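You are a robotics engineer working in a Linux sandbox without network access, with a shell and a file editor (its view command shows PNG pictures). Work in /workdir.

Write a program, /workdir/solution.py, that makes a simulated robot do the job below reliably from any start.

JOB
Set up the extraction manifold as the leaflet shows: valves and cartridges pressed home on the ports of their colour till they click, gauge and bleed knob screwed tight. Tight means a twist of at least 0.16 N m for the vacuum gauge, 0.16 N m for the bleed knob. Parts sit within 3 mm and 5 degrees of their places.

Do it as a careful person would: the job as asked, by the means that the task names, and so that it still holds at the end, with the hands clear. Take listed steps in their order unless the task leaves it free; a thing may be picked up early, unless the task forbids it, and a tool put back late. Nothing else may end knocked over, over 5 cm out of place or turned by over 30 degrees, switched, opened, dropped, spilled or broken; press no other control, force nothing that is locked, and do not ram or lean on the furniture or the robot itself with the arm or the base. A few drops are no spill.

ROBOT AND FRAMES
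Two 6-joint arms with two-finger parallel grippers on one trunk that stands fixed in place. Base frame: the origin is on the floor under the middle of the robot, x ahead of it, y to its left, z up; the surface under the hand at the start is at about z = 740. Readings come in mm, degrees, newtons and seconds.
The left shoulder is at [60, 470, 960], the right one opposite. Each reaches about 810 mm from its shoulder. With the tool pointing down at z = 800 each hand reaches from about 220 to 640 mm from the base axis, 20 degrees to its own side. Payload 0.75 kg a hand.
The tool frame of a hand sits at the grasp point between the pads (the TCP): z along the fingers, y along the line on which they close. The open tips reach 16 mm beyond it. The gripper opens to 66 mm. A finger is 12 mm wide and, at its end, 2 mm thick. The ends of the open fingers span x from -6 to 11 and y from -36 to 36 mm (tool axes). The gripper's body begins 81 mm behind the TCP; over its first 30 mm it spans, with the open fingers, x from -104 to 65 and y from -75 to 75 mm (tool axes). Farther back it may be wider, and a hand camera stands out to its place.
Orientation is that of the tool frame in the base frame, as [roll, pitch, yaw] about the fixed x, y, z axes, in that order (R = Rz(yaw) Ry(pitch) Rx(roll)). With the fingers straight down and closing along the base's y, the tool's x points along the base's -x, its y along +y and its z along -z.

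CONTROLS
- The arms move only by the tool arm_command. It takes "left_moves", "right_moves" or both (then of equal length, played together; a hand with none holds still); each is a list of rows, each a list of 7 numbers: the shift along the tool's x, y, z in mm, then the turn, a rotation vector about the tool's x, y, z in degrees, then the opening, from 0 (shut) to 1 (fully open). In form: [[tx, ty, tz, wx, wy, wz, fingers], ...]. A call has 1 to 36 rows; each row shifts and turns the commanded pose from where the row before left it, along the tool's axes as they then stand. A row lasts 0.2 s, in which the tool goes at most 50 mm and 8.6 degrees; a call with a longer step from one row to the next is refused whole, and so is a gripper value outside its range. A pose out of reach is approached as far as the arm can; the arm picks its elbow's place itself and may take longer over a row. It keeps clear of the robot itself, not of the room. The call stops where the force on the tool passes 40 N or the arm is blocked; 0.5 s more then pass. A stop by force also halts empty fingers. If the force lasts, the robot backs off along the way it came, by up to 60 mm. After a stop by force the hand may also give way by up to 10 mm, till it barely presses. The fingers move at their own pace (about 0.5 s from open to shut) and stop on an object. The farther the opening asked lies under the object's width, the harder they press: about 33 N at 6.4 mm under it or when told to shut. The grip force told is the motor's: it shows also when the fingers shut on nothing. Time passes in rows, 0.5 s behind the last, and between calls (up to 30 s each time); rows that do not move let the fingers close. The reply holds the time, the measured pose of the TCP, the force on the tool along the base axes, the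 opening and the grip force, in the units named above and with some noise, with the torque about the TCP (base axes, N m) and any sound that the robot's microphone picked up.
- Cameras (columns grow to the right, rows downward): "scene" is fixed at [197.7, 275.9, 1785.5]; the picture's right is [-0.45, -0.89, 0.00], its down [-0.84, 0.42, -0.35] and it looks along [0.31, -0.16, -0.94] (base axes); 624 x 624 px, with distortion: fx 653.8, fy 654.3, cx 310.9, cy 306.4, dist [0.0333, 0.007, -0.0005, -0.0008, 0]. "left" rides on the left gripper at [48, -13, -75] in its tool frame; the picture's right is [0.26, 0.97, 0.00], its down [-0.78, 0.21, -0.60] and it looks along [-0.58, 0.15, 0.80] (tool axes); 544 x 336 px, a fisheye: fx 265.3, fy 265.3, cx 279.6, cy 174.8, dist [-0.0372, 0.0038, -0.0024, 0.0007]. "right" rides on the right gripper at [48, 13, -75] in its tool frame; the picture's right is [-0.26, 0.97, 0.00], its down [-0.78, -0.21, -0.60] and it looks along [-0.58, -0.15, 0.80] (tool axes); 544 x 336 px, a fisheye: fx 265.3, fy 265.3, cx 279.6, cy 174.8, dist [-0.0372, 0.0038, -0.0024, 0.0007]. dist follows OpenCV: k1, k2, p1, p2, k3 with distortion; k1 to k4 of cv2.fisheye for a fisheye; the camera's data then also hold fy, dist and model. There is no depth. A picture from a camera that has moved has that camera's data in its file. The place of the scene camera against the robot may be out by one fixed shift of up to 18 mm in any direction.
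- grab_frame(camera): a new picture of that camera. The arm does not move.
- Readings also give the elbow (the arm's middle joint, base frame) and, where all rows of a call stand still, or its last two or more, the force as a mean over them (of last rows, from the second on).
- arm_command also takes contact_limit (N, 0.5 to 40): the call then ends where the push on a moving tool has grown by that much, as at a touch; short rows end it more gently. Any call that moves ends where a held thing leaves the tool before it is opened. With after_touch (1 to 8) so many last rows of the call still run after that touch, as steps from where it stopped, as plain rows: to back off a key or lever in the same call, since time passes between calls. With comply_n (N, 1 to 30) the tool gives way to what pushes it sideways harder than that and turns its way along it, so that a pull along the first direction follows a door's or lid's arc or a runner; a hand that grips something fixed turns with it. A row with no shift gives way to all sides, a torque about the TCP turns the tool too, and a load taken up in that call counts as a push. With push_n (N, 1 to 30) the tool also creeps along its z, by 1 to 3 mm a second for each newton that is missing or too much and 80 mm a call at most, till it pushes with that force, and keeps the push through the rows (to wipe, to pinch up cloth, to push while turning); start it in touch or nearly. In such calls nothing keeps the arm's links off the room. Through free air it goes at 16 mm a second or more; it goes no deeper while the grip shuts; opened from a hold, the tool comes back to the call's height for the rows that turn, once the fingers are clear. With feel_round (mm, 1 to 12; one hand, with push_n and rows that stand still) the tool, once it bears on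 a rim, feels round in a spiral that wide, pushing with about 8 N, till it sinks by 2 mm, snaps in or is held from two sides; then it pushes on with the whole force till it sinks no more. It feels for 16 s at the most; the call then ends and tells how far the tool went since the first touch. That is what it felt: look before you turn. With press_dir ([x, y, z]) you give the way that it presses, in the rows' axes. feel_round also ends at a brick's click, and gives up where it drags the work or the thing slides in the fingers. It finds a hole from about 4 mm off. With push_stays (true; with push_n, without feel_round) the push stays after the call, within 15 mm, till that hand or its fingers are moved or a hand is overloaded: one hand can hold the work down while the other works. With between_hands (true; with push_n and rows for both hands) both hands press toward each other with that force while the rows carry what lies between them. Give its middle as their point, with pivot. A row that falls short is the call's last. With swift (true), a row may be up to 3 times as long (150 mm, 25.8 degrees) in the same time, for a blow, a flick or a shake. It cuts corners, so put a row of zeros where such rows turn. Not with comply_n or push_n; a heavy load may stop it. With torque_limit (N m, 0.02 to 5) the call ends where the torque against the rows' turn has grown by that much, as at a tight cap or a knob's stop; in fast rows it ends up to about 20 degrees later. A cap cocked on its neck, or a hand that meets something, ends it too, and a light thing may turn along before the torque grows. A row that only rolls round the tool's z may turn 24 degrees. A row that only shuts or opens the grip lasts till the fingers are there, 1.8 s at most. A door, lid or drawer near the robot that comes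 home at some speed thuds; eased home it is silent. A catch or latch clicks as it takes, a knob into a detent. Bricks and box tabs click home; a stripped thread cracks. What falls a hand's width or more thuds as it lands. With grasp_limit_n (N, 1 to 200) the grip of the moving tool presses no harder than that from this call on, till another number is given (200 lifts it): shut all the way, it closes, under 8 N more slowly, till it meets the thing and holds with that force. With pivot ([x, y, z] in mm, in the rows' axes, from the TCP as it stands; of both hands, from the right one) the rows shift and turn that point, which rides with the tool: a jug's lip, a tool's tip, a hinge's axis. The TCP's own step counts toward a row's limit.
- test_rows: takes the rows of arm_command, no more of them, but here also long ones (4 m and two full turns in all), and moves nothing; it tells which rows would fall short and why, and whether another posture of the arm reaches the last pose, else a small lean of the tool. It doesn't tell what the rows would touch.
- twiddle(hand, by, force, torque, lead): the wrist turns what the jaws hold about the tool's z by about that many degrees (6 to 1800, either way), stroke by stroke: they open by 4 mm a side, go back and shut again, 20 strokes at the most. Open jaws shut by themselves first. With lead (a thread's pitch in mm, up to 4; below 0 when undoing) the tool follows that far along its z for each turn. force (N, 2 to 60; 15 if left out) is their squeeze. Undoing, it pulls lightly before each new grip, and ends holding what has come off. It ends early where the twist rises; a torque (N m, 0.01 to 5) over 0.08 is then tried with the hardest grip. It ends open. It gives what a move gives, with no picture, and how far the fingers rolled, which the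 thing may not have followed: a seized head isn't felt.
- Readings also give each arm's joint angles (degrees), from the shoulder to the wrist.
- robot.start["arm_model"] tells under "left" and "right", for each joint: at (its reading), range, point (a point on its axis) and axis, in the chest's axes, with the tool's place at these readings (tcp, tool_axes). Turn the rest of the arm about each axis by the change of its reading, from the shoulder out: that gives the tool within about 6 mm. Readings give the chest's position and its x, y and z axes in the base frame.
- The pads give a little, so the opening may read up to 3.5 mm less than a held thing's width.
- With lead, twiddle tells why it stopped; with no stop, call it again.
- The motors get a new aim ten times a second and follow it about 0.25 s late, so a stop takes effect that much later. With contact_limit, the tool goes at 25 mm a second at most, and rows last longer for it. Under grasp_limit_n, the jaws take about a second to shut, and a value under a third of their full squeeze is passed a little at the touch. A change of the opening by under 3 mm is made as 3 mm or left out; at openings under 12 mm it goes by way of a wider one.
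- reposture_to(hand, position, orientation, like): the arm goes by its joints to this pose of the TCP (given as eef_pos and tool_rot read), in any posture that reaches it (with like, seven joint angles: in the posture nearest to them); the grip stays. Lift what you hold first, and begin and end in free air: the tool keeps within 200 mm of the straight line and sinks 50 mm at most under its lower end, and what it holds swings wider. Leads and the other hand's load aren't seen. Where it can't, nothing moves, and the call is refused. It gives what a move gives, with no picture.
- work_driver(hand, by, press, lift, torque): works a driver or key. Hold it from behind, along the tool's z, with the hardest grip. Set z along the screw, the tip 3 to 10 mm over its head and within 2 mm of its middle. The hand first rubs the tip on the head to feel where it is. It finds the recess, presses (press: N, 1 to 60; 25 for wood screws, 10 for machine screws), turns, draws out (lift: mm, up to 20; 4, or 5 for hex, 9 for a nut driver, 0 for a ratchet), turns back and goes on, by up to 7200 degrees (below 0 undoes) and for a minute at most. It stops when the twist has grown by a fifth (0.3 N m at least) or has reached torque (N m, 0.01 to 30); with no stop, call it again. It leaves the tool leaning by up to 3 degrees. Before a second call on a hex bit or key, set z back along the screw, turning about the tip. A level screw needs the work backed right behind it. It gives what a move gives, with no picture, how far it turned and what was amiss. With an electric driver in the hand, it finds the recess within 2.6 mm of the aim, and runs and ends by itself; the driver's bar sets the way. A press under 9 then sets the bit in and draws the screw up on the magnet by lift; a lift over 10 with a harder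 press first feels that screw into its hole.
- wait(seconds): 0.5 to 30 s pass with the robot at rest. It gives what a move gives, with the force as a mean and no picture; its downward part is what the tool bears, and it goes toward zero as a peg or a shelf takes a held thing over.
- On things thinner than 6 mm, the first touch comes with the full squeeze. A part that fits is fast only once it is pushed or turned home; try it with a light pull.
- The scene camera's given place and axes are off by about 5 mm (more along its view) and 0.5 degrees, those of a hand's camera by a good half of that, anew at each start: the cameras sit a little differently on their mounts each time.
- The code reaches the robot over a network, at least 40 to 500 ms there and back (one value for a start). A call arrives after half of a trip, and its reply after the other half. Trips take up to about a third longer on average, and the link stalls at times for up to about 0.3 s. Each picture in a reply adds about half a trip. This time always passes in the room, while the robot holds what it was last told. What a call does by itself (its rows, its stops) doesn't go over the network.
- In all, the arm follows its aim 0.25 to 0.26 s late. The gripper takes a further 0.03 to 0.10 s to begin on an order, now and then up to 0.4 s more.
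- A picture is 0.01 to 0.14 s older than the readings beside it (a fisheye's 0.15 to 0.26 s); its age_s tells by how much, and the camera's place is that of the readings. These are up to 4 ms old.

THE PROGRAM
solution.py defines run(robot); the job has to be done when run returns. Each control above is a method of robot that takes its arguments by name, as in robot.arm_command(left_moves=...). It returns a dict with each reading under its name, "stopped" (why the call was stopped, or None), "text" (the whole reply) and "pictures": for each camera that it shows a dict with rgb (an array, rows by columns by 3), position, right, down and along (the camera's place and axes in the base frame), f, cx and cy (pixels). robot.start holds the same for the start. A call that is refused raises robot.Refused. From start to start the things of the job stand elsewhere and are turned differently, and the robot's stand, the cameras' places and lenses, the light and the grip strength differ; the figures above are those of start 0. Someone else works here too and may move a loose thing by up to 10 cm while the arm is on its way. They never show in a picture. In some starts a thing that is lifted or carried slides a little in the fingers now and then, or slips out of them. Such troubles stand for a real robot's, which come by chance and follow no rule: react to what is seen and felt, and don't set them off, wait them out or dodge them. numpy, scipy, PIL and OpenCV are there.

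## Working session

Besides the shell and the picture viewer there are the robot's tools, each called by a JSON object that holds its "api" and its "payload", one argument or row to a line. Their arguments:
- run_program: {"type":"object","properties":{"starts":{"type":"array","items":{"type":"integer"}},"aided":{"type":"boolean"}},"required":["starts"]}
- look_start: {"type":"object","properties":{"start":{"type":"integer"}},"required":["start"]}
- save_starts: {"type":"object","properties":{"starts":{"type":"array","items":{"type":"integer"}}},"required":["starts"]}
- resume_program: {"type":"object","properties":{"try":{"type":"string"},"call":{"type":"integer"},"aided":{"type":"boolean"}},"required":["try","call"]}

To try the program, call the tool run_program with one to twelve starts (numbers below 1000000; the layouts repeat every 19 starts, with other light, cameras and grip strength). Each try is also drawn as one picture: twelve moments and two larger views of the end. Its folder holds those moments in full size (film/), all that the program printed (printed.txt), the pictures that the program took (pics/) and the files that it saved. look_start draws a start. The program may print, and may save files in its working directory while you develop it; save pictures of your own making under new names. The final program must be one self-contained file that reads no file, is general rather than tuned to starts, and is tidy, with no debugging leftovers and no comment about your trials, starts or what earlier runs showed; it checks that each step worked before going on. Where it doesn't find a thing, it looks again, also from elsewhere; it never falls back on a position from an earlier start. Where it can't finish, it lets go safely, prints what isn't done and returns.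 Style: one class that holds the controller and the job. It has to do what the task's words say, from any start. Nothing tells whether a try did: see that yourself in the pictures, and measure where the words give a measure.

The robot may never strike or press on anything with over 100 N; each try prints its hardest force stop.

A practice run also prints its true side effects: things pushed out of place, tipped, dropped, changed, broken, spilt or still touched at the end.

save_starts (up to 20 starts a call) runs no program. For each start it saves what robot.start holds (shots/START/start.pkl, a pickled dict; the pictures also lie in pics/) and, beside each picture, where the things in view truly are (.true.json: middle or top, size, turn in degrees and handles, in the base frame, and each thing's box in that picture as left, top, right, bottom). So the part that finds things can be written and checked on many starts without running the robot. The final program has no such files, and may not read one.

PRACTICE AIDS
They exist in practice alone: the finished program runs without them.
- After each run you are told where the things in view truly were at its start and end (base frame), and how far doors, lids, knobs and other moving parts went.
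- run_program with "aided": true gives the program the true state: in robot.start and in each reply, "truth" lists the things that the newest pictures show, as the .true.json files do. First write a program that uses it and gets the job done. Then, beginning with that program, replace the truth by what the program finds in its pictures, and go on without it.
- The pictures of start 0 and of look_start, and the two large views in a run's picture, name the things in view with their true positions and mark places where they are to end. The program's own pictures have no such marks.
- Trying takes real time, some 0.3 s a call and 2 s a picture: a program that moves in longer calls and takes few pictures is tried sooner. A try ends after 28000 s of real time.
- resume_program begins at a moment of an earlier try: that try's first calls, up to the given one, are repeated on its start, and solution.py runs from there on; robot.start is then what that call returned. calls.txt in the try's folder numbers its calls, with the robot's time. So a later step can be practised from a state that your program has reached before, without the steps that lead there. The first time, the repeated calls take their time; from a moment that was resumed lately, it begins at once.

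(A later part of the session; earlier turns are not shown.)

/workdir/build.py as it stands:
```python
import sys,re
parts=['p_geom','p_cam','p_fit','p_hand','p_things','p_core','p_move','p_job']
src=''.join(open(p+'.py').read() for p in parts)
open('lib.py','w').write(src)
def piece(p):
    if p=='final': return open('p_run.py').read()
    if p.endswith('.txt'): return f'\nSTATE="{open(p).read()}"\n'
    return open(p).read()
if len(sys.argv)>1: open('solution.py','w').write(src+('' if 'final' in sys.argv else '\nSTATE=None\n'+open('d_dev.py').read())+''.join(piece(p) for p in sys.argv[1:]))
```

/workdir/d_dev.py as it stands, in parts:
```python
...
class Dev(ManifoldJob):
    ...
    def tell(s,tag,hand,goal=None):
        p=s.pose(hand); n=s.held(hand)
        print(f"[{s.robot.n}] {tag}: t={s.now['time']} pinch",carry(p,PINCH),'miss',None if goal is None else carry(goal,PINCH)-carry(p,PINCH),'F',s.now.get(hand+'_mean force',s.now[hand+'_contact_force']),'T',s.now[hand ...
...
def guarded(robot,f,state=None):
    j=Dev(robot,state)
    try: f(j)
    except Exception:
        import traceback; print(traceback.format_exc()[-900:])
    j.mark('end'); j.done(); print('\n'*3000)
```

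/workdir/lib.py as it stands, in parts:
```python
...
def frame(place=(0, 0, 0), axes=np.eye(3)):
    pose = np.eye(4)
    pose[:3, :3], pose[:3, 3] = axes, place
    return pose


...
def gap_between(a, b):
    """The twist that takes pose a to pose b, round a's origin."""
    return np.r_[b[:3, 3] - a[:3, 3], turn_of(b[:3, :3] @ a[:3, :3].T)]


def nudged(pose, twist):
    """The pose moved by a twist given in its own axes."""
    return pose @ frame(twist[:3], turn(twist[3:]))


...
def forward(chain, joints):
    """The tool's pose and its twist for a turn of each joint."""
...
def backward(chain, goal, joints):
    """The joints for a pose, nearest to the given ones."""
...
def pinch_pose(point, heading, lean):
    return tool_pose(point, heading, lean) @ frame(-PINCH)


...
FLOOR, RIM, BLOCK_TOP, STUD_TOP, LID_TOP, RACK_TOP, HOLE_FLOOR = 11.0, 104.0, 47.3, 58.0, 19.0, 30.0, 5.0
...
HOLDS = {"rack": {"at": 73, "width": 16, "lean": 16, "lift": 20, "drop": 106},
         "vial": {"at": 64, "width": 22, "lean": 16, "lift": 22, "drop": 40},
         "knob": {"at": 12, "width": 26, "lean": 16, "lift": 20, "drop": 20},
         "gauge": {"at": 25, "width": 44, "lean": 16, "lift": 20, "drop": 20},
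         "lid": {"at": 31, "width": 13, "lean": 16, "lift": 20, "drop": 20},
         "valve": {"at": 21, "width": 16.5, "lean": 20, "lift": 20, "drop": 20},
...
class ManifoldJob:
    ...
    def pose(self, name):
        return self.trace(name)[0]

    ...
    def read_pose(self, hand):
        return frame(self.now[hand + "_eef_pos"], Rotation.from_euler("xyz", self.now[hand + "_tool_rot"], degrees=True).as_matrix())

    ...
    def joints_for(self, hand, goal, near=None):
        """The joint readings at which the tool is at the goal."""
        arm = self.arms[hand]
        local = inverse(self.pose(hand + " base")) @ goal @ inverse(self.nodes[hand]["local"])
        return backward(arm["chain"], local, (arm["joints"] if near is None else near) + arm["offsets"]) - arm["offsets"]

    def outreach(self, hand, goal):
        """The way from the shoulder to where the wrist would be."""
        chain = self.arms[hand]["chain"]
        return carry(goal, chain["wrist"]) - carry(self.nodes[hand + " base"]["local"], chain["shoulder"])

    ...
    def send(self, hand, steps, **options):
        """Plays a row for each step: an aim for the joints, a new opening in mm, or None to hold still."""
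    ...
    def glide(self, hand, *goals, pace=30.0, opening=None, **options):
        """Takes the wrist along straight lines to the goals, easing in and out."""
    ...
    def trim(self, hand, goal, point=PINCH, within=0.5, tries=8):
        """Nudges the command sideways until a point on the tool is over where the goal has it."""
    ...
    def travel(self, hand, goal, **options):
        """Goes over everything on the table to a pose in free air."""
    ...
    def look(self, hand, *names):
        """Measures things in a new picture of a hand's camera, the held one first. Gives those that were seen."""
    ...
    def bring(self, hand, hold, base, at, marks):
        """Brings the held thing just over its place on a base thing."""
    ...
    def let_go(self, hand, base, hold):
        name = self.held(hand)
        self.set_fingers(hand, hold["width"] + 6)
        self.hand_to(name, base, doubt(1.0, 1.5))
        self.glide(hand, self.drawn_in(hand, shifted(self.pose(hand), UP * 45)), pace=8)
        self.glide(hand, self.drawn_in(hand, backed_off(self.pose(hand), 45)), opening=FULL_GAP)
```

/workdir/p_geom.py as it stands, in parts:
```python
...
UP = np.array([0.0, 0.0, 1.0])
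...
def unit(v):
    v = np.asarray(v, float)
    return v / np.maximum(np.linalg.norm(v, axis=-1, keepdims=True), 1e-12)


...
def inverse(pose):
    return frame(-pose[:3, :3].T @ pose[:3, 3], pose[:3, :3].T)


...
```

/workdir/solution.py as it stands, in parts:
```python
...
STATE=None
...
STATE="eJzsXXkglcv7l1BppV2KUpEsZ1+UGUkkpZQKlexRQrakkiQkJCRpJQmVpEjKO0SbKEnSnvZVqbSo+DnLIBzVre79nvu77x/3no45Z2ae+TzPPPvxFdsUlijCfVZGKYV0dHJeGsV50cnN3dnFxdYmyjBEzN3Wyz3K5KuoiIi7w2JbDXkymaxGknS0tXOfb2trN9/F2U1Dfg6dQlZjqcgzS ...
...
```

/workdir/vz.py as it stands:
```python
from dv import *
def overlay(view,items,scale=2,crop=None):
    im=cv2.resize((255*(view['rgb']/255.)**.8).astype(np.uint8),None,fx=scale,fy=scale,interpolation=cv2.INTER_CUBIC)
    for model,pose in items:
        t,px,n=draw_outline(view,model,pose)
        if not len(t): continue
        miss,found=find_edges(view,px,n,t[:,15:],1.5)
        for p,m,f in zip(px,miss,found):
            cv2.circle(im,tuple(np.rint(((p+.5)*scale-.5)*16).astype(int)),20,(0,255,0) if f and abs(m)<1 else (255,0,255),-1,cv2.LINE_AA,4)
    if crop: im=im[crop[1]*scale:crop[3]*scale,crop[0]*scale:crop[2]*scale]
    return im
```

View /workdir/v/a.png

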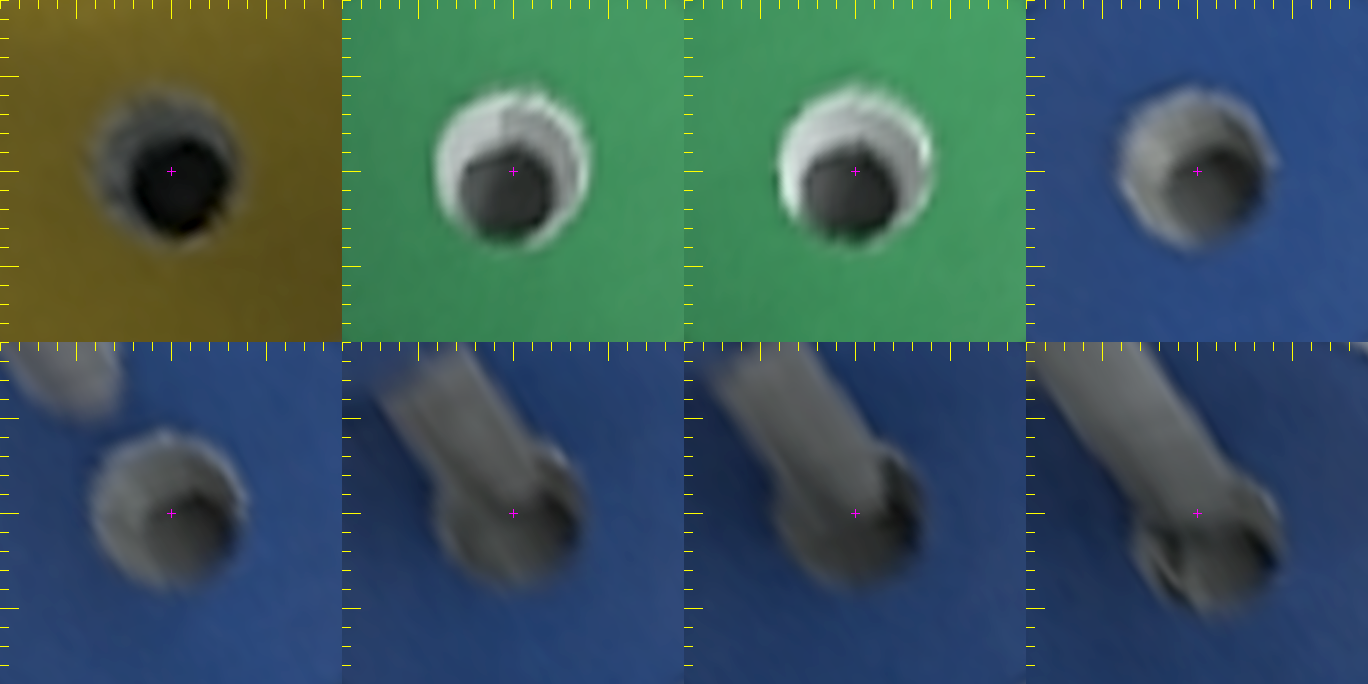

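```bash
cd /workdir && cat > x9.py <<'E'
def job(j):
    h='right'; n='blue valve'; arm=j.arms[h]
    def show(tag):
        j.tell(tag,h); j.look(h,'lid'); print('   in lid',(inverse(j.pose('lid'))@j.pose(n))[:3,3])
    down=(arm['command'][:3,:3].T@-UP).round(4).tolist()
    j.send(h,[None]*3,push_n=10,feel_round=3,press_dir=down); print(j.now['text'][-700:]); show('felt')
    j.send(h,[None]*15,push_n=18,press_dir=down); print(j.now['text'][-300:]); show('18')
    j.send(h,[None]*15,push_n=28,press_dir=down); print(j.now['text'][-300:]); show('28')
def run(robot): guarded(robot,job,STATE)
E
python3 build.py runs/018_start0/state_93.txt x9.py
```

```text
(no output)
```

{"api": "resume_program", "payload": {
  "try": "018_start0",
  "call": 93,
  "aided": true
}}

```text
start 0: the program ran to its end; ended at 199 s after 6 calls; force stops 0; side effects: sp lid is still touched; sp valve blue is still touched; picture: runs/019_start0/film.png
truly, at the start (base frame, mm): vial rack middle [391.0, 325.0, 781.0], turned -103.0 degrees; amber vial middle [555.0, 358.0, 782.0], turned -115.0 degrees; amber vial middle [536.0, 317.0, 782.0], turned -115.0 degrees; amber vial middle [517.0, 275.0, 782.0], turned -115.0 degrees; amber vial middle [497.0, 233.0, 782.0], turned -115.0 degrees; manifold lid middle [739.0, 365.0, 760.0], turned -97.0 degrees; flow valve middle [463.0, -269.0, 764.0], turned -110.0 degrees; flow valve middle [495.0, -183.0, 764.0], turned -110.0 degrees; flow valve middle [447.0, -312.0, 764.0], turned -110.0 degrees; flow valve middle [479.0, -226.0, 764.0], turned -110.0 degrees; extraction cartridge middle [526.0, -243.0, 786.0], turned -110.0 degrees; extraction cartridge middle [494.0, -329.0, 787.0], turned -110.0 degrees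; extraction cartridge middle [542.0, -200.0, 786.0], turned -110.0 degrees; extraction cartridge middle [510.0, -286.0, 787.0], turned -110.0 degrees; vacuum gauge middle [613.0, -227.0, 757.0], turned -79.0 degrees; bleed knob middle [661.0, -311.0, 750.0], turned -106.0 degrees
truly, at the end (base frame, mm): vial rack middle [391.0, 325.0, 781.0], turned -103.0 degrees; amber vial middle [555.0, 358.0, 782.0], turned -115.0 degrees; amber vial middle [536.0, 317.0, 782.0], turned -115.0 degrees; amber vial middle [517.0, 275.0, 782.0], turned -115.0 degrees; amber vial middle [497.0, 233.0, 782.0], turned -115.0 degrees; manifold lid middle [535.0, 71.0, 858.0], turned -90.0 degrees; flow valve middle [545.0, 6.0, 866.0], turned -49.0 degrees; extraction cartridge middle [526.0, -243.0, 787.0], turned -110.0 degrees; extraction cartridge middle [494.0, -329.0, 787.0], turned -110.0 degrees; extraction cartridge middle [542.0, -200.0, 786.0], turned -110.0 degrees; extraction cartridge middle [510.0, -286.0, 787.0], turned -110.0 degrees; vacuum gauge middle [613.0, -227.0, 757.0], turned -79.0 degrees; bleed knob middle [661.0, -311.0, 750.0], turned -106.0 degrees; glass vacuum tank middle [535.0, 40.0, 792.0], turned -90.0 degrees; leaflet middle [819.0, -20.0, 873.0], turned -96.0 degrees; cartridge block middle [494.0, -256.0, 749.0], turned -110.0 degrees
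```

```bash
cd /workdir; grep -v '^$' runs/019_start0/printed.txt | grep -vE '^(left_|chest|right_(elbow|joint|finger|grasp))' | tail -60 | cut -c1-420;  python3 show.py 019 94-110 s=3 crop=190,40,340,200 c=3
```

```text
   [94] t=189.3 stopped=None ['the right tool went since the first touch: [-0.7, 3.4, -4.7]']
gap: 65.5
right_eef_pos: [537.4, -0.5, 880.0]
right_tool_rot: [-177.2, 41.2, -134.1]
right_contact_force: [2.0, 0.2, 13.7]
right_mean force: [1.85, 1.03, 9.85]
right_wrist_torque: [-0.31, 0.2, 0.03]
right joints allow a turn about the tool's z of: [170.0, -180.0]
the right tool went since the first touch: [-0.7, 3.4, -4.7]
[94] felt: t=189.3 pinch [541.8   6.2 873. ] miss None F [1.85, 1.03, 9.85] T [-0.31, 0.2, 0.03] gap 16.0 32.9
  [95] right blue valve: FAIL 0.21/7/s0 0.27/9/s0 [0. 0. 0.] [0. 0. 0.] true [538.0, 0.0, 868.0] yaw -60.0 tilt 20 z [850.0, 887.0] est-true [ 2.2  4.8 -0.6]
  [95] right lid: ok 0.81/129/s16 [-1.1  1.6  0.3] [0.  0.  0.1] 
   in lid [69.4  4.4 14.4]
p: 16.0
right joints allow a turn about the tool's z of: [170.0, -180.0]
[96] 18: t=193.9 pinch [547.6   8.8 869.6] miss None F [2.7, 0.52, 16.38] T [-0.27, 0.22, -0.02] gap 16.0 33.0
  [97] right blue valve: FAIL 0.03/1/s0 0.22/7/s1 [0. 0. 0.] [0. 0. 0.] true [541.0, 3.0, 867.0] yaw -54.0 tilt 40 z [848.0, 885.0] est-true [ 5.3  4.8 -3.2]
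  [97] right lid: ok 0.83/134/s0 [ 0.1  0.1 -0.1] [-0. -0. -0.] 
   in lid [64.8  9.7 11.1]
right joints allow a turn about the tool's z of: [170.0, -180.0]
[98] 28: t=198.5 pinch [553.7  14.3 864.4] miss None F [-3.5, -5.79, 27.09] T [-0.2, 0.46, 0.07] gap 15.8 33.2
  [99] right blue valve: FAIL 0.14/3/s0 0.35/8/s0 [0. 0. 0.] [0. 0. 0.] true [545.0, 6.0, 866.0] yaw -49.0 tilt 67 z [851.0, 882.0] est-true [ 7.6  7.3 -7.3]
  [99] right lid: ok 0.78/129/s2 [ 0.5 -0.1  0. ] [-0.   0.1 -0.1] 
   in lid [58.6 16.2  6. ]
== MARK end call 99 t=198.5
```

View /workdir/v/a.png

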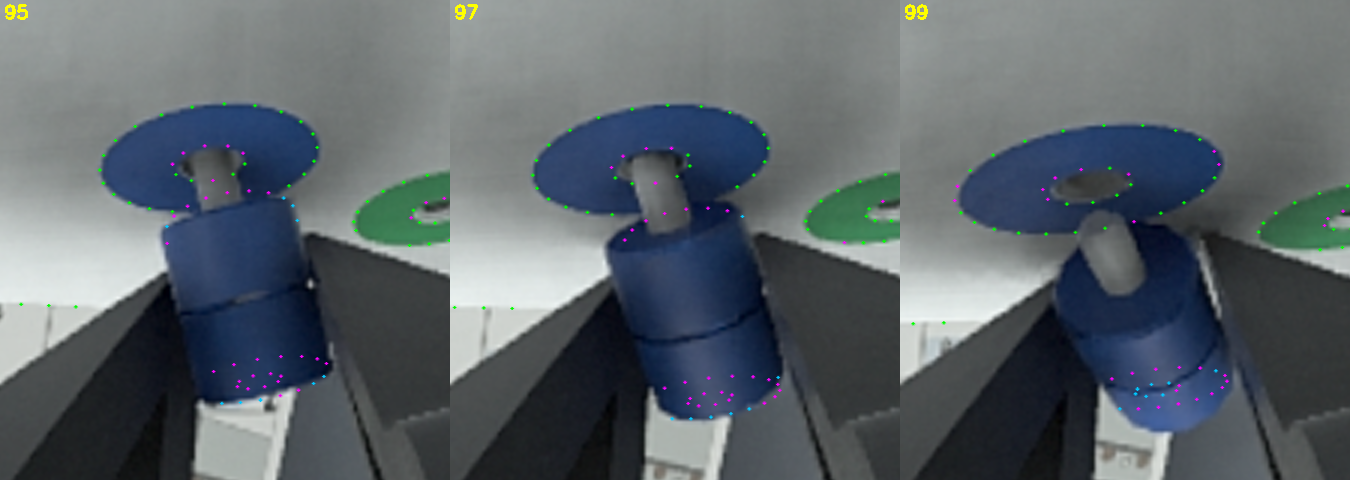

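```bash
cd /workdir && cat > t26.py <<'E'
import pickle,sys,glob,zlib
from lib import *
np.set_printoptions(precision=2,suppress=True,linewidth=200)
r,h,a,b=sys.argv[1],sys.argv[2],int(sys.argv[3]),int(sys.argv[4])
L=pickle.load(open(glob.glob(f'runs/{r}*')[0]+'/log.pkl','rb'))
st=pickle.loads(zlib.decompress(L['shots'][0]['state'])); ch=st['arms'][h]['chain']; cmd=None
for n,k,kw,x in L['calls']:
    if k!='arm_command' or h+'_moves' not in kw: continue
    read=frame(x[h+'_eef_pos'],Rotation.from_euler('xyz',x[h+'_tool_rot'],degrees=True).as_matrix())
    q=backward(ch,read,np.radians(x[h+'_joint angles'])[ch['real']])
    if cmd is None or x['stopped']: cmd=read; continue
    for row in kw[h+'_moves']: cmd=nudged(cmd,np.r_[row[:3],np.radians(row[3:6])])
    qc=backward(ch,cmd,q); J=forward(ch,q)[1]
    F=np.array(x.get(h+'_mean force',x[h+'_contact_force']))
    if a<=n<=b: print(n,'q-aim',np.degrees(q-qc),'tau',J.T@np.r_[F/1000,x[h+'_wrist_torque']],'F',F,'lever',J[2].round())
E
python3 t26.py 018 right 83 102; python3 t26.py 017 left 38 60
```

```text
83 q-aim [ 0.29  0.36  0.31 -0.12 -0.15  0.21] tau [ 0.45  1.69  2.89  0.1   1.6  -0.03] F [-6.9 -5.8 -2.8] lever [   0. -644. -417.   -7. -121.   -0.]
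85 q-aim [ 0.32  0.69 -0.36 -0.24  0.21  0.25] tau [ 0.14  0.09 -0.75  0.02 -0.58  0.02] F [ 2.8  3.1 -0.5] lever [   0. -665. -412.   -6. -121.   -0.]
87 q-aim [ 0.04  0.57 -0.16  0.43  0.12 -0.42] tau [-0.    1.49  2.89 -0.02  1.59 -0.03] F [-7.5 -7.3 -1.5] lever [   0. -664. -410.   -4. -121.   -0.]
89 q-aim [-0.06  0.51 -0.12  0.53  0.04 -0.57] tau [-0.1   1.22  2.4  -0.02  1.33 -0.03] F [-6.1 -6.2 -1.2] lever [   0. -664. -410.   -4. -122.   -0.]
90 q-aim [-0.13  0.56 -0.25  0.57  0.13 -0.51] tau [-0.18 -1.15 -1.97 -0.02 -1.04  0.02] F [5.  4.5 1.3] lever [   0. -664. -410.   -4. -122.   -0.]
91 q-aim [-0.19  0.6  -0.3   0.63  0.14 -0.6 ] tau [-0.4   0.08 -0.88 -0.05 -0.57  0.03] F [ 4.   3.1 -0.4] lever [   0. -664. -410.   -4. -122.   -0.]
92 q-aim [-0.14  0.63 -0.34  0.59  0.14 -0.53] tau [-0.29 -0.98 -2.01 -0.05 -1.14  0.  ] F [5.6 4.8 0.9] lever [   0. -664. -410.   -4. -122.   -0.]
94 q-aim [ 0.1   0.3  -0.    0.21 -0.19 -0.22] tau [ 0.81 -0.46  0.23  0.15  0.12 -0.01] F [-3.1 -1.4  0.6] lever [   0. -664. -410.   -4. -123.   -0.]
96 q-aim [ 0.14 -0.17 -0.12 -0.03 -0.06 -0.  ] tau [-0.02 -3.97 -3.16  0.03 -1.19  0.05] F [2.7 2.6 5.7] lever [   0. -665. -410.   -5. -124.   -0.]
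98 q-aim [ 0.11 -0.76 -0.29  0.26  0.07 -0.32] tau [ 0.37 -2.17  1.7   0.02  1.67 -0.03] F [-11.6 -10.5   4.8] lever [   0. -666. -411.   -4. -125.   -0.]
100 q-aim [ 0.22 -1.04 -0.95 -0.66 -0.35  0.91] tau [-0.4  -7.12 -4.7  -0.04 -1.6   0.07] F [ 1.3  0.5 10.5] lever [   0. -669. -417.   -6. -136.   -0.]
102 q-aim [ 0.06 -1.98 -0.96  0.51 -0.94 -0.71] tau [  0.24 -10.76  -8.6   -0.09  -3.36  -0.05] F [ 6.5  6.8 15.1] lever [   0. -670. -418.   -4. -138.   -0.]
38 q-aim [ 0.32  2.23 -0.4   0.21  0.86  0.21] tau [-0.22  3.8   1.81 -0.05  0.43 -0.03] F [ 2.3  0.  -6.1] lever [  -0. -683. -401.   -2. -128.   -0.]
40 q-aim [ 0.14  1.42 -0.3   0.59  0.37 -0.75] tau [-0.68  3.13  3.83  0.73  1.71  0.06] F [-5.7  6.7 -5.6] lever [  -0. -593. -377.  -91.  -58.   -0.]
42 q-aim [ 0.32  1.78 -1.02  0.72  1.   -0.41] tau [-0.3   2.29  1.66  0.36  0.5   0.02] F [-0.6  1.  -3.5] lever [  -0. -611. -370.  -88.  -50.   -0.]
44 q-aim [ 0.45  2.   -1.45  0.73  1.1  -0.58] tau [ 0.73  1.75 -0.25  0.19 -0.79  0.03] F [ 3.9 -5.2 -3.2] lever [  -0. -612. -370.  -88.  -51.   -0.]
45 q-aim [ 0.47  2.27 -1.21  0.8   0.92 -0.6 ] tau [ 1.08  1.04 -1.93 -0.02 -1.84  0.04] F [ 8.  -9.4 -2.7] lever [  -0. -610. -368.  -87.  -50.   -0.]
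46 q-aim [ 0.42  2.25 -0.99  0.79  0.86 -0.54] tau [ 1.56  1.81 -1.44  0.2  -1.86  0.07] F [ 7.2 -9.7 -4.1] lever [  -0. -609. -368.  -86.  -49.   -0.]
47 q-aim [ 0.33  2.1  -0.73  0.74  0.76 -0.6 ] tau [ 1.    2.28  0.21  0.32 -0.74  0.01] F [ 3.  -4.8 -4.2] lever [  -0. -609. -368.  -86.  -49.   -0.]
48 q-aim [ 0.26  1.95 -0.5   0.72  0.65 -0.6 ] tau [ 0.51  2.62  1.14  0.41 -0.22  0.01] F [ 0.9 -1.8 -4.6] lever [  -0. -609. -368.  -86.  -49.   -0.]
49 q-aim [ 0.2   1.8  -0.27  0.7   0.55 -0.6 ] tau [-0.45  2.65  1.73  0.36  0.32  0.04] F [ 0.   1.  -4.4] lever [  -0. -609. -368.  -86.  -49.   -0.]
50 q-aim [ 0.15  1.63 -0.27  0.68  0.62 -0.7 ] tau [-1.    4.33  4.62  0.72  1.86 -0.06] F [-6.   7.5 -6.3] lever [  -0. -610. -369.  -87.  -50.   -0.]
51 q-aim [ 0.21  1.59 -0.26  0.68  0.69 -0.68] tau [-0.93  3.34  3.84  0.62  1.64 -0.01] F [-5.5  6.9 -4.8] lever [  -0. -610. -369.  -87.  -50.   -0.]
52 q-aim [ 0.25  1.2  -0.42  0.66  0.76 -0.43] tau [-1.05  3.18  4.54  0.74  2.3  -0.  ] F [-8.1  9.2 -3.9] lever [  -0. -610. -368.  -87.  -48.   -0.]
54 q-aim [ 0.28  1.59 -0.67  0.34  0.76 -0.08] tau [ 0.23  1.33 -0.43  0.1  -0.73  0.05] F [ 4.2 -4.3 -2.7] lever [  -0. -610. -365.  -87.  -45.   -0.]
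56 q-aim [ 0.28  1.57 -0.88  0.43  0.95 -0.55] tau [-0.36  2.39  2.06  0.48  0.56  0.03] F [-1.9  2.6 -3.7] lever [  -0. -611. -364.  -87.  -44.   -0.]
58 q-aim [ 0.27  1.14 -1.04  0.53  1.1  -0.78] tau [-0.45  0.72  2.04  0.36  1.09  0.03] F [-5.4  5.9 -0.5] lever [  -0. -611. -365.  -87.  -44.   -0.]
60 q-aim [ 0.3   1.25 -1.34  0.6   1.34 -1.04] tau [-0.6   1.12  1.98  0.33  1.27  0.05] F [-3.97  4.27 -0.79] lever [  -0. -612. -365.  -87.  -44.   -0.]
```

```bash
cd /workdir && cat > x10.py <<'E'
def job(j):
    h='left'; arm=j.arms[h]; n='lid'; at=(0,0,RIM-6)
    hold={**HOLDS[n],'to':0.2,'lean':40}
    def cycle(tag):
        for hd in (0,-40):
            j.travel(h,pinch_pose((535,70,960),hd,40)); q0=j.joints_for(h,pinch_pose((535,70,960),hd,40))
            for k in range(8):
                s=np.array([1,-1,1,1,-1,1] if k<4 else [1,1,1,-1,1,1])*(-1)**k
                j.send(h,[q0+np.radians(1.0)*s,q0+np.radians(1.5)*s,q0+np.radians(2.0)*s,None,None])
            print(tag,hd,j.robot.n)
    cycle('loaded')
    goal=j.bring(h,hold,'tank',at,['tank']); j.trim(h,goal(14),within=.7); j.glide(h,goal(-4),pace=4); j.let_go(h,'tank',hold)
    cycle('free')
def run(robot): guarded(robot,job,STATE)
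E
python3 build.py runs/017_start0/state_39.txt x10.py
```

```text
(no output)
```

{"api": "resume_program", "payload": {
  "try": "017_start0",
  "call": 39,
  "aided": true
}}

```text
start 0: the program ran to its end; ended at 164 s after 44 calls; force stops 0; side effects: none; picture: runs/020_start0/film.png
truly, at the start (base frame, mm): vial rack middle [391.0, 325.0, 781.0], turned -103.0 degrees; amber vial middle [555.0, 358.0, 782.0], turned -115.0 degrees; amber vial middle [536.0, 317.0, 782.0], turned -115.0 degrees; amber vial middle [517.0, 275.0, 782.0], turned -115.0 degrees; amber vial middle [497.0, 233.0, 782.0], turned -115.0 degrees; manifold lid middle [739.0, 365.0, 760.0], turned -97.0 degrees; flow valve middle [463.0, -269.0, 764.0], turned -110.0 degrees; flow valve middle [495.0, -183.0, 764.0], turned -110.0 degrees; flow valve middle [447.0, -312.0, 764.0], turned -110.0 degrees; flow valve middle [479.0, -226.0, 764.0], turned -110.0 degrees; extraction cartridge middle [526.0, -243.0, 786.0], turned -110.0 degrees; extraction cartridge middle [494.0, -329.0, 787.0], turned -110.0 degrees; extraction cartridge middle [542.0, -200.0, 786.0], turned -110.0 degrees; extraction cartridge middle [510.0, -286.0, 787.0], turned -110.0 degrees; vacuum gauge middle [613.0, -227.0, 757.0], turned -79.0 degrees; bleed knob middle [661.0, -311.0, 750.0], turned -106.0 degrees
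truly, at the end (base frame, mm): vial rack middle [391.0, 325.0, 781.0], turned -103.0 degrees; amber vial middle [555.0, 358.0, 782.0], turned -115.0 degrees; amber vial middle [536.0, 317.0, 782.0], turned -115.0 degrees; amber vial middle [517.0, 275.0, 782.0], turned -115.0 degrees; amber vial middle [497.0, 233.0, 782.0], turned -115.0 degrees; manifold lid middle [536.0, 69.0, 858.0], turned -90.0 degrees; flow valve middle [463.0, -269.0, 764.0], turned -110.0 degrees; flow valve middle [495.0, -183.0, 764.0], turned -110.0 degrees; flow valve middle [447.0, -312.0, 764.0], turned -110.0 degrees; flow valve middle [479.0, -226.0, 764.0], turned -110.0 degrees; extraction cartridge middle [526.0, -243.0, 786.0], turned -110.0 degrees; extraction cartridge middle [494.0, -329.0, 787.0], turned -110.0 degrees; extraction cartridge middle [542.0, -200.0, 786.0], turned -110.0 degrees; extraction cartridge middle [510.0, -286.0, 787.0], turned -110.0 degrees; vacuum gauge middle [613.0, -227.0, 757.0], turned -79.0 degrees; bleed knob middle [661.0, -311.0, 750.0], turned -106.0 degrees
```

```bash
cd /workdir; grep -v '^$' runs/020_start0/printed.txt | cut -c1-200; python3 t26.py 020 left 0 200 | cut -c1-170
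```

```text
loaded 0 48
loaded -40 57
  [59] left  lid: ok 0.79/160/s1 0.82/165/s0 [ 0.  0. -0.] [ 0.1  0.  -0.2] true [512.0, 69.0, 942.0] yaw -91.0 tilt 1 z [921.0, 963.0] est-true [ 0.   3.3 -1. ]
  [59] left  tank: ok 1.00/22/s0 [ 0.2 -0.4 -0.1] [-0. -0. -0.] 
  [61] left  lid: ok 0.80/161/s0 0.80/161/s0 [ 0.  0. -0.] [-0.   0.  -0.1] true [535.0, 69.0, 883.0] yaw -90.0 tilt 1 z [861.0, 905.0] est-true [ 0.3  4.2 -0.7]
  [61] left  tank: ok 1.00/32/s0 [-0.   0.   0.3] [-0.   0.   0.1] 
free 0 74
free -40 83
== MARK end call 83 t=164.1
41 q-aim [-0.22 -0.32 -0.27 -0.32 -0.18 -0.44] tau [ 0.61  0.32 -1.44 -0.17 -1.31 -0.03] F [ 5.22 -6.39 -0.37] lever [  -0. -609. -380.  -87.  -64.   -0.]
42 q-aim [ 0.   -1.01  0.19  0.28 -0.45 -0.06] tau [-1.82  3.2   5.19  0.86  3.23  0.07] F [-11.25  12.72  -5.15] lever [  -0. -609. -370.  -99.  -51.   -0.]
43 q-aim [-0.18  1.71 -0.5  -0.26  0.2  -0.28] tau [ 1.62  2.05 -2.5  -0.04 -3.06 -0.08] F [ 11.72 -14.55  -3.85] lever [  -0. -608. -372.  -87.  -57.   -0.]
44 q-aim [-0.1  -1.39  0.99  0.19 -0.67  0.03] tau [-1.72  3.15  5.13  0.87  3.14  0.08] F [-11.17  12.45  -5.12] lever [  -0. -607. -369.  -99.  -50.   -0.]
45 q-aim [-0.27 -1.43  0.11 -0.29 -0.73  0.03] tau [-0.17 -0.01 -0.26  0.04 -0.32  0.05] F [ 1.09 -0.41 -0.27] lever [  -0. -596. -358.  -99.  -40.   -0.]
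46 q-aim [ 0.1   1.04  1.72 -0.28 -0.76  0.3 ] tau [ 0.3   5.28  3.26  0.71  0.65 -0.03] F [-0.16 -0.71 -8.29] lever [  -0. -617. -384.  -87.  -67.   -0.]
47 q-aim [-0.02 -1.17  0.15 -0.42 -0.87  0.52] tau [-0.13 -0.24 -0.71 -0.06 -0.53  0.04] F [ 2.23 -1.64  0.17] lever [  -0. -596. -357.  -99.  -39.   -0.]
48 q-aim [ 0.16  1.62  0.12 -0.15  0.01 -0.11] tau [-0.02  5.33  3.43  0.75  0.62 -0.01] F [-0.56  0.65 -8.78] lever [  -0. -620. -385.  -88.  -69.   -0.]
49 q-aim [-0.09  0.46 -0.04 -0.   -0.08 -0.31] tau [-0.18  2.84  0.46  0.03 -0.48  0.05] F [ 4.9 -3.8 -4.7] lever [  -0. -620. -421.    1. -129.   -0.]
50 q-aim [ 0.02  0.39 -0.71 -0.51  0.48  0.13] tau [-0.25  1.19 -1.49 -0.08 -1.13 -0.04] F [ 7.81 -6.56 -1.56] lever [  -0. -614. -415.    5. -126.   -0.]
51 q-aim [ 0.3  -1.08  0.36  0.12 -0.37  0.06] tau [-0.09  3.33  5.46  0.11  2.78  0.07] F [-11.28   9.05  -5.32] lever [  -0. -617. -408.   -3. -118.   -0.]
52 q-aim [ 0.02  1.84 -0.93 -0.28  0.46 -0.12] tau [ 0.12  2.26 -1.75 -0.04 -1.83 -0.07] F [ 9.98 -9.41 -4.39] lever [  -0. -615. -410.    5. -123.   -0.]
53 q-aim [-0.04 -0.72 -0.56  0.67  0.39 -0.58] tau [0.08 3.15 5.35 0.14 2.75 0.09] F [-11.71   8.9   -5.11] lever [  -0. -618. -408.   -1. -118.   -0.]
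54 q-aim [-0.26 -0.77 -0.83 -0.06  0.05 -0.35] tau [-0.25  0.38 -0.48 -0.   -0.55  0.03] F [ 2.35 -1.53 -1.16] lever [  -0. -603. -393.   -2. -108.   -0.]
55 q-aim [ 0.05  1.71  0.26  0.12  0.39 -0.52] tau [ 0.6   5.34  3.61  0.    1.22 -0.05] F [-0.45 -0.82 -8.28] lever [  -0. -626. -422.    5. -131.   -0.]
56 q-aim [-0.25 -0.73 -1.32  0.    0.4  -0.31] tau [-0.22  0.26  0.08  0.03 -0.11  0.06] F [ 0.31  0.15 -0.72] lever [  -0. -604. -394.   -2. -109.   -0.]
57 q-aim [ 0.03  1.92 -0.3   0.42  0.54 -0.64] tau [ 0.21  5.27  3.57 -0.07  1.2  -0.05] F [-0.08 -0.33 -8.16] lever [  -0. -628. -423.    6. -131.   -0.]
58 q-aim [ 0.2  -0.11  0.19 -0.28 -0.21  0.24] tau [-0.1   2.58  2.48  0.59  0.83  0.03] F [-2.9  3.  -4.6] lever [  -0. -593. -376.  -92.  -58.   -0.]
60 q-aim [-0.05 -0.15 -0.21 -0.01 -0.02  0.08] tau [-0.78  2.17  1.95  0.35  0.69  0.05] F [-1.4  2.9 -3.4] lever [  -0. -610. -371.  -87.  -52.   -0.]
62 q-aim [-0.06 -0.18 -0.47  0.14  0.14 -0.35] tau [-0.15  1.29  0.35  0.12 -0.05  0.02] F [ 1.8 -1.5 -2.1] lever [  -0. -611. -365.  -86.  -46.   -0.]
63 q-aim [-0.03 -0.2  -0.46 -0.34 -0.05 -0.01] tau [ 0.31  0.3  -0.88 -0.05 -0.64  0.03] F [ 3.53 -3.98 -0.87] lever [  -0. -612. -366.  -86.  -46.   -0.]
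64 q-aim [ 0.05 -0.17  0.04 -0.68 -0.43  0.21] tau [-0.89  1.2   1.19  0.15  0.5   0.03] F [-0.6  2.5 -1.9] lever [  -0. -609. -371.  -89.  -52.   -0.]
65 q-aim [ 0.1  -0.37  0.06 -0.41 -0.2  -0.04] tau [-0.28  2.08  2.17  0.37  0.91 -0.02] F [-2.9  3.2 -3.5] lever [  -0. -601. -375.  -92.  -56.   -0.]
66 q-aim [-0.09 -0.61  0.13 -0.36 -0.34 -0.08] tau [-0.87  2.37  3.59  0.55  2.08  0.02] F [-7.3  8.2 -4.3] lever [  -0. -611. -381.  -94.  -63.   -0.]
67 q-aim [ 0.15  0.03 -0.13 -0.89 -0.11  0.29] tau [ 0.93 -0.87 -3.33 -0.45 -2.42 -0.04] F [  9.06 -10.79   1.64] lever [  -0. -610. -380.  -88.  -64.   -0.]
68 q-aim [ 0.11 -1.5  -0.22 -0.05 -0.45 -0.07] tau [-0.88  0.33  2.03  0.27  1.81  0.02] F [-6.44  6.79 -0.38] lever [  -0. -613. -374. -100.  -55.   -0.]
69 q-aim [ 0.02  0.99 -0.9  -0.41 -0.01 -0.18] tau [ 1.53 -0.4  -3.72 -0.33 -3.05 -0.02] F [ 10.82 -13.75   0.61] lever [  -0. -612. -379.  -87.  -63.   -0.]
70 q-aim [ 0.15 -1.16 -0.29 -0.19 -0.17  0.07] tau [-1.55  1.08  3.73  0.53  2.91  0.06] F [-11.01  11.99  -1.89] lever [  -0. -612. -373. -100.  -54.   -0.]
71 q-aim [-0.03 -1.27 -0.11 -0.61 -0.38  0.28] tau [ 0.12 -0.9  -1.28 -0.33 -0.84 -0.03] F [ 2.49 -2.2   1.03] lever [  -0. -598. -359. -100.  -41.   -0.]
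72 q-aim [ 0.25  1.45 -0.54 -0.69  0.32  0.2 ] tau [ 0.1   2.94  2.04  0.39  0.65 -0.02] F [-0.86  0.24 -4.44] lever [  -0. -624. -389.  -89.  -72.   -0.]
73 q-aim [-0.16 -1.72 -0.61 -0.32 -0.52 -0.35] tau [-0.01 -2.02 -1.77 -0.36 -0.75  0.02] F [ 2.01 -1.53  3.04] lever [  -0. -601. -363.  -99.  -45.   -0.]
74 q-aim [ 0.14  1.17 -0.47 -0.3   0.41 -0.09] tau [-0.03  3.11  2.21  0.42  0.66 -0.02] F [-1.    0.76 -4.88] lever [  -0. -623. -389.  -88.  -72.   -0.]
75 q-aim [-0.11 -0.37 -0.32  0.18 -0.32 -0.57] tau [-0.27  0.46 -0.69 -0.07 -0.63 -0.03] F [ 3.6 -2.4 -0.8] lever [  -0. -620. -421.    2. -129.   -0.]
76 q-aim [-0.09  0.44 -0.33 -0.34 -0.21 -0.29] tau [-0.16  0.04 -2.9  -0.05 -1.84 -0.05] F [ 9.59 -8.39  0.13] lever [  -0. -616. -417.    5. -127.   -0.]
77 q-aim [ 0.19 -1.22 -0.2   0.36 -0.29 -0.26] tau [0.09 0.88 3.38 0.11 2.01 0.06] F [-10.03   7.69  -1.57] lever [  -0. -620. -412.   -1. -121.   -0.]
78 q-aim [-0.13  0.59 -0.5  -0.18 -0.08 -0.51] tau [-0.29  0.11 -3.3  -0.14 -2.08 -0.11] F [11.35 -9.61  0.14] lever [  -0. -616. -417.    6. -127.   -0.]
79 q-aim [-0.   -1.57 -0.09  0.55 -0.06 -0.56] tau [0.04 1.07 3.78 0.12 2.26 0.08] F [-10.84   8.37  -1.86] lever [  -0. -619. -412.   -1. -121.   -0.]
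80 q-aim [-0.24 -1.5  -0.75 -0.1  -0.54 -0.62] tau [-0.23 -1.43 -1.54 -0.04 -0.77  0.01] F [ 1.96 -1.25  1.97] lever [  -0. -607. -399.   -2. -113.   -0.]
81 q-aim [ 0.2   1.03 -0.42  0.13  0.39 -0.39] tau [ 0.06  3.27  2.38  0.    0.92 -0.  ] F [-0.36  0.24 -4.91] lever [  -0. -630. -429.    6. -135.   -0.]
82 q-aim [-0.32 -1.77 -0.47  0.28 -0.46 -0.81] tau [-0.31 -1.86 -1.79  0.01 -0.82  0.06] F [ 1.94 -1.11  2.72] lever [  -0. -605. -399.   -1. -112.   -0.]
83 q-aim [ 0.16  1.31 -0.62  0.01  0.51 -0.31] tau [0.17 3.17 2.35 0.04 0.94 0.03] F [-0.6   0.14 -4.68] lever [  -0. -631. -428.    6. -134.   -0.]
```

```bash
cd /workdir && cat > t27.py <<'E'
import pickle,sys,glob,zlib
from lib import *
np.set_printoptions(precision=2,suppress=True,linewidth=200)
h='left'
L=pickle.load(open(glob.glob(f'runs/020*')[0]+'/log.pkl','rb'))
st=pickle.loads(zlib.decompress(L['shots'][0]['state'])); ch=st['arms'][h]['chain']; cmd=None; D={}
for n,k,kw,x in L['calls']:
    if k!='arm_command' or h+'_moves' not in kw: continue
    read=frame(x[h+'_eef_pos'],Rotation.from_euler('xyz',x[h+'_tool_rot'],degrees=True).as_matrix())
    qr=np.radians(x[h+'_joint angles'])[ch['real']]; fk=forward(ch,qr)[0]
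    if cmd is None or x['stopped']: cmd=read; continue
    for row in kw[h+'_moves']: cmd=nudged(cmd,np.r_[row[:3],np.radians(row[3:6])])
    qc=backward(ch,cmd,qr); g=gap_between(fk,read); c=gap_between(cmd,read)
    D[n]=np.r_[np.degrees(qr-qc),c[:3],np.degrees(c[3:]),x[h+'_mean force']] if h+'_mean force' in x else None
    print(n,'q-aim',np.degrees(qr-qc),'read-fk',g[:3],np.degrees(g[3:]),'read-cmd',c[:3])
for a,b in (((43,48),(69,74)),((50,57),(76,83))):
    A=np.array([D[n] for n in range(a[0],a[1]+1)]).mean(0); B=np.array([D[n] for n in range(b[0],b[1]+1)]).mean(0); print(A-B)
E
python3 t27.py | cut -c1-170
```

```text
41 q-aim [-0.24 -0.25 -0.29 -0.29 -0.05 -0.43] read-fk [ 0.07 -0.45  0.86] [-0.12 -0.12 -0.09] read-cmd [3.14 0.83 5.88]
42 q-aim [-0.07 -1.07  0.19  0.34 -0.49 -0.06] read-fk [-0.4  -0.37 -0.53] [ 0.12  0.01 -0.06] read-cmd [-0.18 -1.5   9.39]
43 q-aim [-0.14  1.65 -0.29 -0.29  0.05 -0.23] read-fk [0.6  0.18 0.52] [ 0.   -0.01  0.09] read-cmd [  2.54   1.33 -14.72]
44 q-aim [-0.07 -1.47  1.09  0.14 -0.69  0.04] read-fk [ 0.31 -0.05 -0.19] [-0.03  0.02  0.03] read-cmd [-0.88  0.8   8.69]
45 q-aim [-0.26 -1.4   0.08 -0.29 -0.68  0.03] read-fk [ 0.07 -0.    0.1 ] [-0.03 -0.02 -0.02] read-cmd [ 3.78 -0.3  15.07]
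46 q-aim [ 0.14  1.08  1.64 -0.25 -0.65  0.28] read-fk [0.28 0.26 0.04] [-0.03 -0.05 -0.01] read-cmd [ -2.9    1.52 -21.49]
47 q-aim [-0.06 -1.2   0.18 -0.49 -0.88  0.53] read-fk [-0.39 -0.44 -0.27] [-0.03  0.06 -0.02] read-cmd [ 2.28 -2.3  12.47]
48 q-aim [ 0.14  1.58  0.24 -0.15 -0.05 -0.12] read-fk [ 0.05 -0.3   0.31] [-0.02 -0.02  0.02] read-cmd [ -0.9   -0.98 -18.09]
49 q-aim [-0.14  0.44  0.02  0.02 -0.14 -0.24] read-fk [-0.26 -0.38  0.04] [ 0.07 -0.02 -0.1 ] read-cmd [ 1.01  0.47 -4.51]
50 q-aim [ 0.    0.38 -0.67 -0.33  0.5  -0.01] read-fk [ 0.29 -0.02  0.25] [ 0.03 -0.1   0.04] read-cmd [ 1.71 -0.5  -0.07]
51 q-aim [ 0.28 -1.15  0.46  0.17 -0.41 -0.06] read-fk [ 0.16 -0.23 -0.2 ] [-0.    0.03  0.07] read-cmd [-2.26 -2.69  9.78]
52 q-aim [ 0.    1.88 -0.87 -0.13  0.5  -0.21] read-fk [ 0.33 -0.23  0.97] [-0.03 -0.17  0.  ] read-cmd [  1.91  -1.4  -13.97]
53 q-aim [-0.12 -0.75 -0.44  0.67  0.29 -0.56] read-fk [-0.35 -0.75  0.26] [ 0.02  0.01 -0.09] read-cmd [ 0.54 -1.69 10.88]
54 q-aim [-0.3  -0.78 -0.8  -0.02 -0.03 -0.44] read-fk [-0.23 -0.14 -0.05] [0.03 0.05 0.03] read-cmd [ 5.17 -0.75 13.61]
55 q-aim [ 0.07  1.7   0.4   0.27  0.32 -0.64] read-fk [0.56 0.11 0.75] [ 0.02 -0.09  0.06] read-cmd [ -1.71   0.22 -21.52]
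56 q-aim [-0.3  -0.78 -1.3  -0.02  0.37 -0.34] read-fk [-0.37 -0.42 -0.43] [ 0.01  0.06 -0.02] read-cmd [ 5.87 -1.75 15.91]
57 q-aim [-0.03  1.9  -0.3   0.37  0.62 -0.64] read-fk [-0.3  -0.75 -0.05] [-0.07 -0.02 -0.05] read-cmd [ -0.51  -1.18 -20.02]
58 q-aim [ 0.16 -0.12  0.29 -0.31 -0.24  0.28] read-fk [-0.1  -0.5   0.41] [-0.04 -0.02 -0.04] read-cmd [-1.01 -1.28  0.48]
60 q-aim [-0.03 -0.12 -0.1  -0.13 -0.06  0.14] read-fk [ 0.21 -0.16  0.77] [-0.11  0.02  0.04] read-cmd [ 1.09 -0.41  2.99]
62 q-aim [-0.11 -0.18 -0.39  0.12  0.15 -0.34] read-fk [-0.09 -0.7   0.51] [-0.08 -0.04 -0.05] read-cmd [ 1.66 -0.97  4.59]
63 q-aim [-0.01 -0.18 -0.39 -0.38 -0.15  0.06] read-fk [0.19 0.17 0.52] [0.02 0.   0.03] read-cmd [ 2.46 -1.47  5.59]
64 q-aim [ 0.02 -0.18  0.07 -0.68 -0.44  0.18] read-fk [-0.16 -0.3   0.08] [-0.03 -0.01 -0.  ] read-cmd [ 1.42 -1.01  2.96]
65 q-aim [ 0.05 -0.44  0.13 -0.42 -0.27  0.02] read-fk [-0.27 -0.29 -0.34] [ 0.09  0.04 -0.04] read-cmd [ 0.3  -0.71  4.34]
66 q-aim [-0.08 -0.61  0.09 -0.43 -0.33 -0.11] read-fk [-0.14  0.09 -0.33] [-0.04  0.07  0.04] read-cmd [1.51 0.64 6.63]
67 q-aim [ 0.17  0.04 -0.09 -0.84 -0.18  0.3 ] read-fk [0.25 0.31 0.39] [ 0.04 -0.04  0.04] read-cmd [ 1.17 -0.68  2.03]
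68 q-aim [ 0.03 -1.5  -0.27 -0.03 -0.44 -0.1 ] read-fk [-0.64 -0.6  -0.34] [ 0.03  0.02 -0.07] read-cmd [ 0.7  -3.03 17.87]
69 q-aim [-0.03  0.94 -0.79 -0.44  0.02 -0.1 ] read-fk [-0.15 -0.84  0.18] [-0.04 -0.04 -0.13] read-cmd [ 2.67 -2.08 -3.97]
70 q-aim [ 0.13 -1.3  -0.07 -0.13 -0.24  0.1 ] read-fk [ 0.39 -0.41  0.02] [ 0.05 -0.07 -0.01] read-cmd [ 0.5  -2.43 14.77]
71 q-aim [-0.06 -1.31 -0.1  -0.54 -0.32  0.29] read-fk [ 0.02 -0.33 -0.21] [ 0.03 -0.05 -0.08] read-cmd [ 2.81 -1.2  15.22]
72 q-aim [ 0.24  1.45 -0.55 -0.61  0.31  0.21] read-fk [0.08 0.15 0.04] [ 0.07 -0.05 -0.01] read-cmd [  0.61  -1.64 -11.4 ]
73 q-aim [-0.16 -1.81 -0.5  -0.34 -0.62 -0.41] read-fk [ 0.07  0.04 -0.44] [0.   0.06 0.12] read-cmd [ 4.61 -2.6  22.62]
74 q-aim [ 0.14  1.15 -0.45 -0.21  0.41 -0.09] read-fk [ 0.26  0.16 -0.  ] [ 0.06 -0.06 -0.  ] read-cmd [ 0.31 -0.84 -9.6 ]
75 q-aim [-0.16 -0.34 -0.32  0.19 -0.26 -0.56] read-fk [-0.25 -0.48  0.46] [-0.05 -0.07 -0.05] read-cmd [ 2.07 -0.73  7.04]
76 q-aim [-0.14  0.41 -0.32 -0.19 -0.32 -0.45] read-fk [-0.39 -0.03 -0.5 ] [0.12 0.07 0.03] read-cmd [ 2.51 -0.03 -1.94]
77 q-aim [ 0.14 -1.22 -0.18  0.37 -0.35 -0.17] read-fk [-0.41 -0.44  0.06] [ 0.06 -0.01 -0.12] read-cmd [-0.22 -3.5  15.23]
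78 q-aim [-0.14  0.51 -0.42 -0.19 -0.12 -0.45] read-fk [ 0.03 -0.3  -0.3 ] [ 0.04  0.   -0.06] read-cmd [ 2.81 -0.23 -2.54]
79 q-aim [-0.06 -1.52 -0.08  0.57 -0.15 -0.57] read-fk [-0.55 -0.38  0.46] [ 0.02  0.02 -0.06] read-cmd [-0.02 -1.5  17.73]
80 q-aim [-0.24 -1.54 -0.73 -0.01 -0.57 -0.75] read-fk [ 0.09  0.11 -0.37] [0.04 0.03 0.08] read-cmd [ 6.3  -2.01 21.96]
81 q-aim [ 0.13  0.93 -0.36  0.2   0.31 -0.48] read-fk [-0.38 -0.54 -0.84] [ 0.08  0.09 -0.03] read-cmd [-0.78 -2.56 -9.09]
82 q-aim [-0.34 -1.74 -0.53  0.29 -0.37 -0.85] read-fk [-0.17 -0.21  0.1 ] [-0.05 -0.04  0.  ] read-cmd [ 5.3  -1.11 22.76]
83 q-aim [ 0.13  1.23 -0.46  0.1   0.41 -0.48] read-fk [ 0.13 -0.36  0.06] [-0.    0.04  0.07] read-cmd [  0.02  -2.36 -10.99]
[-0.09  0.19  0.91  0.16 -0.41  0.09 -1.26  1.81 -7.62  0.33  0.66 -0.01  0.12  0.05 -3.27]
[ 0.02  0.66 -0.05 -0.02  0.41  0.17 -0.65  0.44 -7.31  0.56  0.78  0.12 -0.76  0.42 -3.33]
```

```bash
cd /workdir && cat > x11.py <<'E'
def job(j):
    h='right'; arm=j.arms[h]; p0=j.read_pose(h); rad=unit(j.outreach(h,p0)*[1,1,0]); B=np.array([rad,np.cross(UP,rad),UP]); q0=arm['joints'].copy()
    def go(d,rows=1):
        aim=backward(arm['chain'],arm['command'],arm['joints'])+np.radians(d)
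        j.send(h,[aim]+[None]*(rows-1)); print(d,(B@(j.read_pose(h)-p0)[:3,3]).round(1).tolist(),(np.array(j.now[h+'_joint angles'])[arm['chain']['real']]-np.degrees(q0)).round(2).tolist())
    for k in range(3): go([0]*6)
    for s in [-.2]*5+[.2]*7+[-.2]*3: go([0,0,0,0,s,0])
    for s in [-.2]*4+[.2]*6: go([0,0,0,s,0,0])
    for s in [-.1]*4+[.1]*6: go([s,0,0,0,0,0])
def run(robot): guarded(robot,job,STATE)
E
python3 build.py runs/018_start0/state_86.txt x11.py
```

```text
(no output)
```

{"api": "resume_program", "payload": {
  "try": "018_start0",
  "call": 86
}}

```text
start 0: the program ran to its end; ended at 199 s after 38 calls; force stops 0; side effects: sp valve blue is still touched; picture: runs/021_start0/film.png
truly, at the start (base frame, mm): vial rack middle [391.0, 325.0, 781.0], turned -103.0 degrees; amber vial middle [555.0, 358.0, 782.0], turned -115.0 degrees; amber vial middle [536.0, 317.0, 782.0], turned -115.0 degrees; amber vial middle [517.0, 275.0, 782.0], turned -115.0 degrees; amber vial middle [497.0, 233.0, 782.0], turned -115.0 degrees; manifold lid middle [739.0, 365.0, 760.0], turned -97.0 degrees; flow valve middle [463.0, -269.0, 764.0], turned -110.0 degrees; flow valve middle [495.0, -183.0, 764.0], turned -110.0 degrees; flow valve middle [447.0, -312.0, 764.0], turned -110.0 degrees; flow valve middle [479.0, -226.0, 764.0], turned -110.0 degrees; extraction cartridge middle [526.0, -243.0, 786.0], turned -110.0 degrees; extraction cartridge middle [494.0, -329.0, 787.0], turned -110.0 degrees; extraction cartridge middle [542.0, -200.0, 786.0], turned -110.0 degrees; extraction cartridge middle [510.0, -286.0, 787.0], turned -110.0 degrees; vacuum gauge middle [613.0, -227.0, 757.0], turned -79.0 degrees; bleed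 knob middle [661.0, -311.0, 750.0], turned -106.0 degrees
truly, at the end (base frame, mm): vial rack middle [391.0, 325.0, 781.0], turned -103.0 degrees; amber vial middle [555.0, 358.0, 782.0], turned -115.0 degrees; amber vial middle [536.0, 317.0, 782.0], turned -115.0 degrees; amber vial middle [517.0, 275.0, 782.0], turned -115.0 degrees; amber vial middle [497.0, 233.0, 782.0], turned -115.0 degrees; manifold lid middle [536.0, 69.0, 858.0], turned -90.0 degrees; flow valve middle [495.0, -183.0, 764.0], turned -110.0 degrees; flow valve middle [537.0, -4.0, 883.0], turned -66.0 degrees; extraction cartridge middle [494.0, -329.0, 787.0], turned -110.0 degrees; extraction cartridge middle [542.0, -200.0, 786.0], turned -110.0 degrees; vacuum gauge middle [613.0, -227.0, 757.0], turned -79.0 degrees; bleed knob middle [661.0, -311.0, 750.0], turned -106.0 degrees; glass vacuum tank middle [535.0, 40.0, 792.0], turned -90.0 degrees; leaflet middle [819.0, -20.0, 873.0], turned -96.0 degrees; cartridge block middle [494.0, -256.0, 749.0], turned -110.0 degrees; vial block middle [526.0, 296.0, 749.0], turned -115.0 degrees
```

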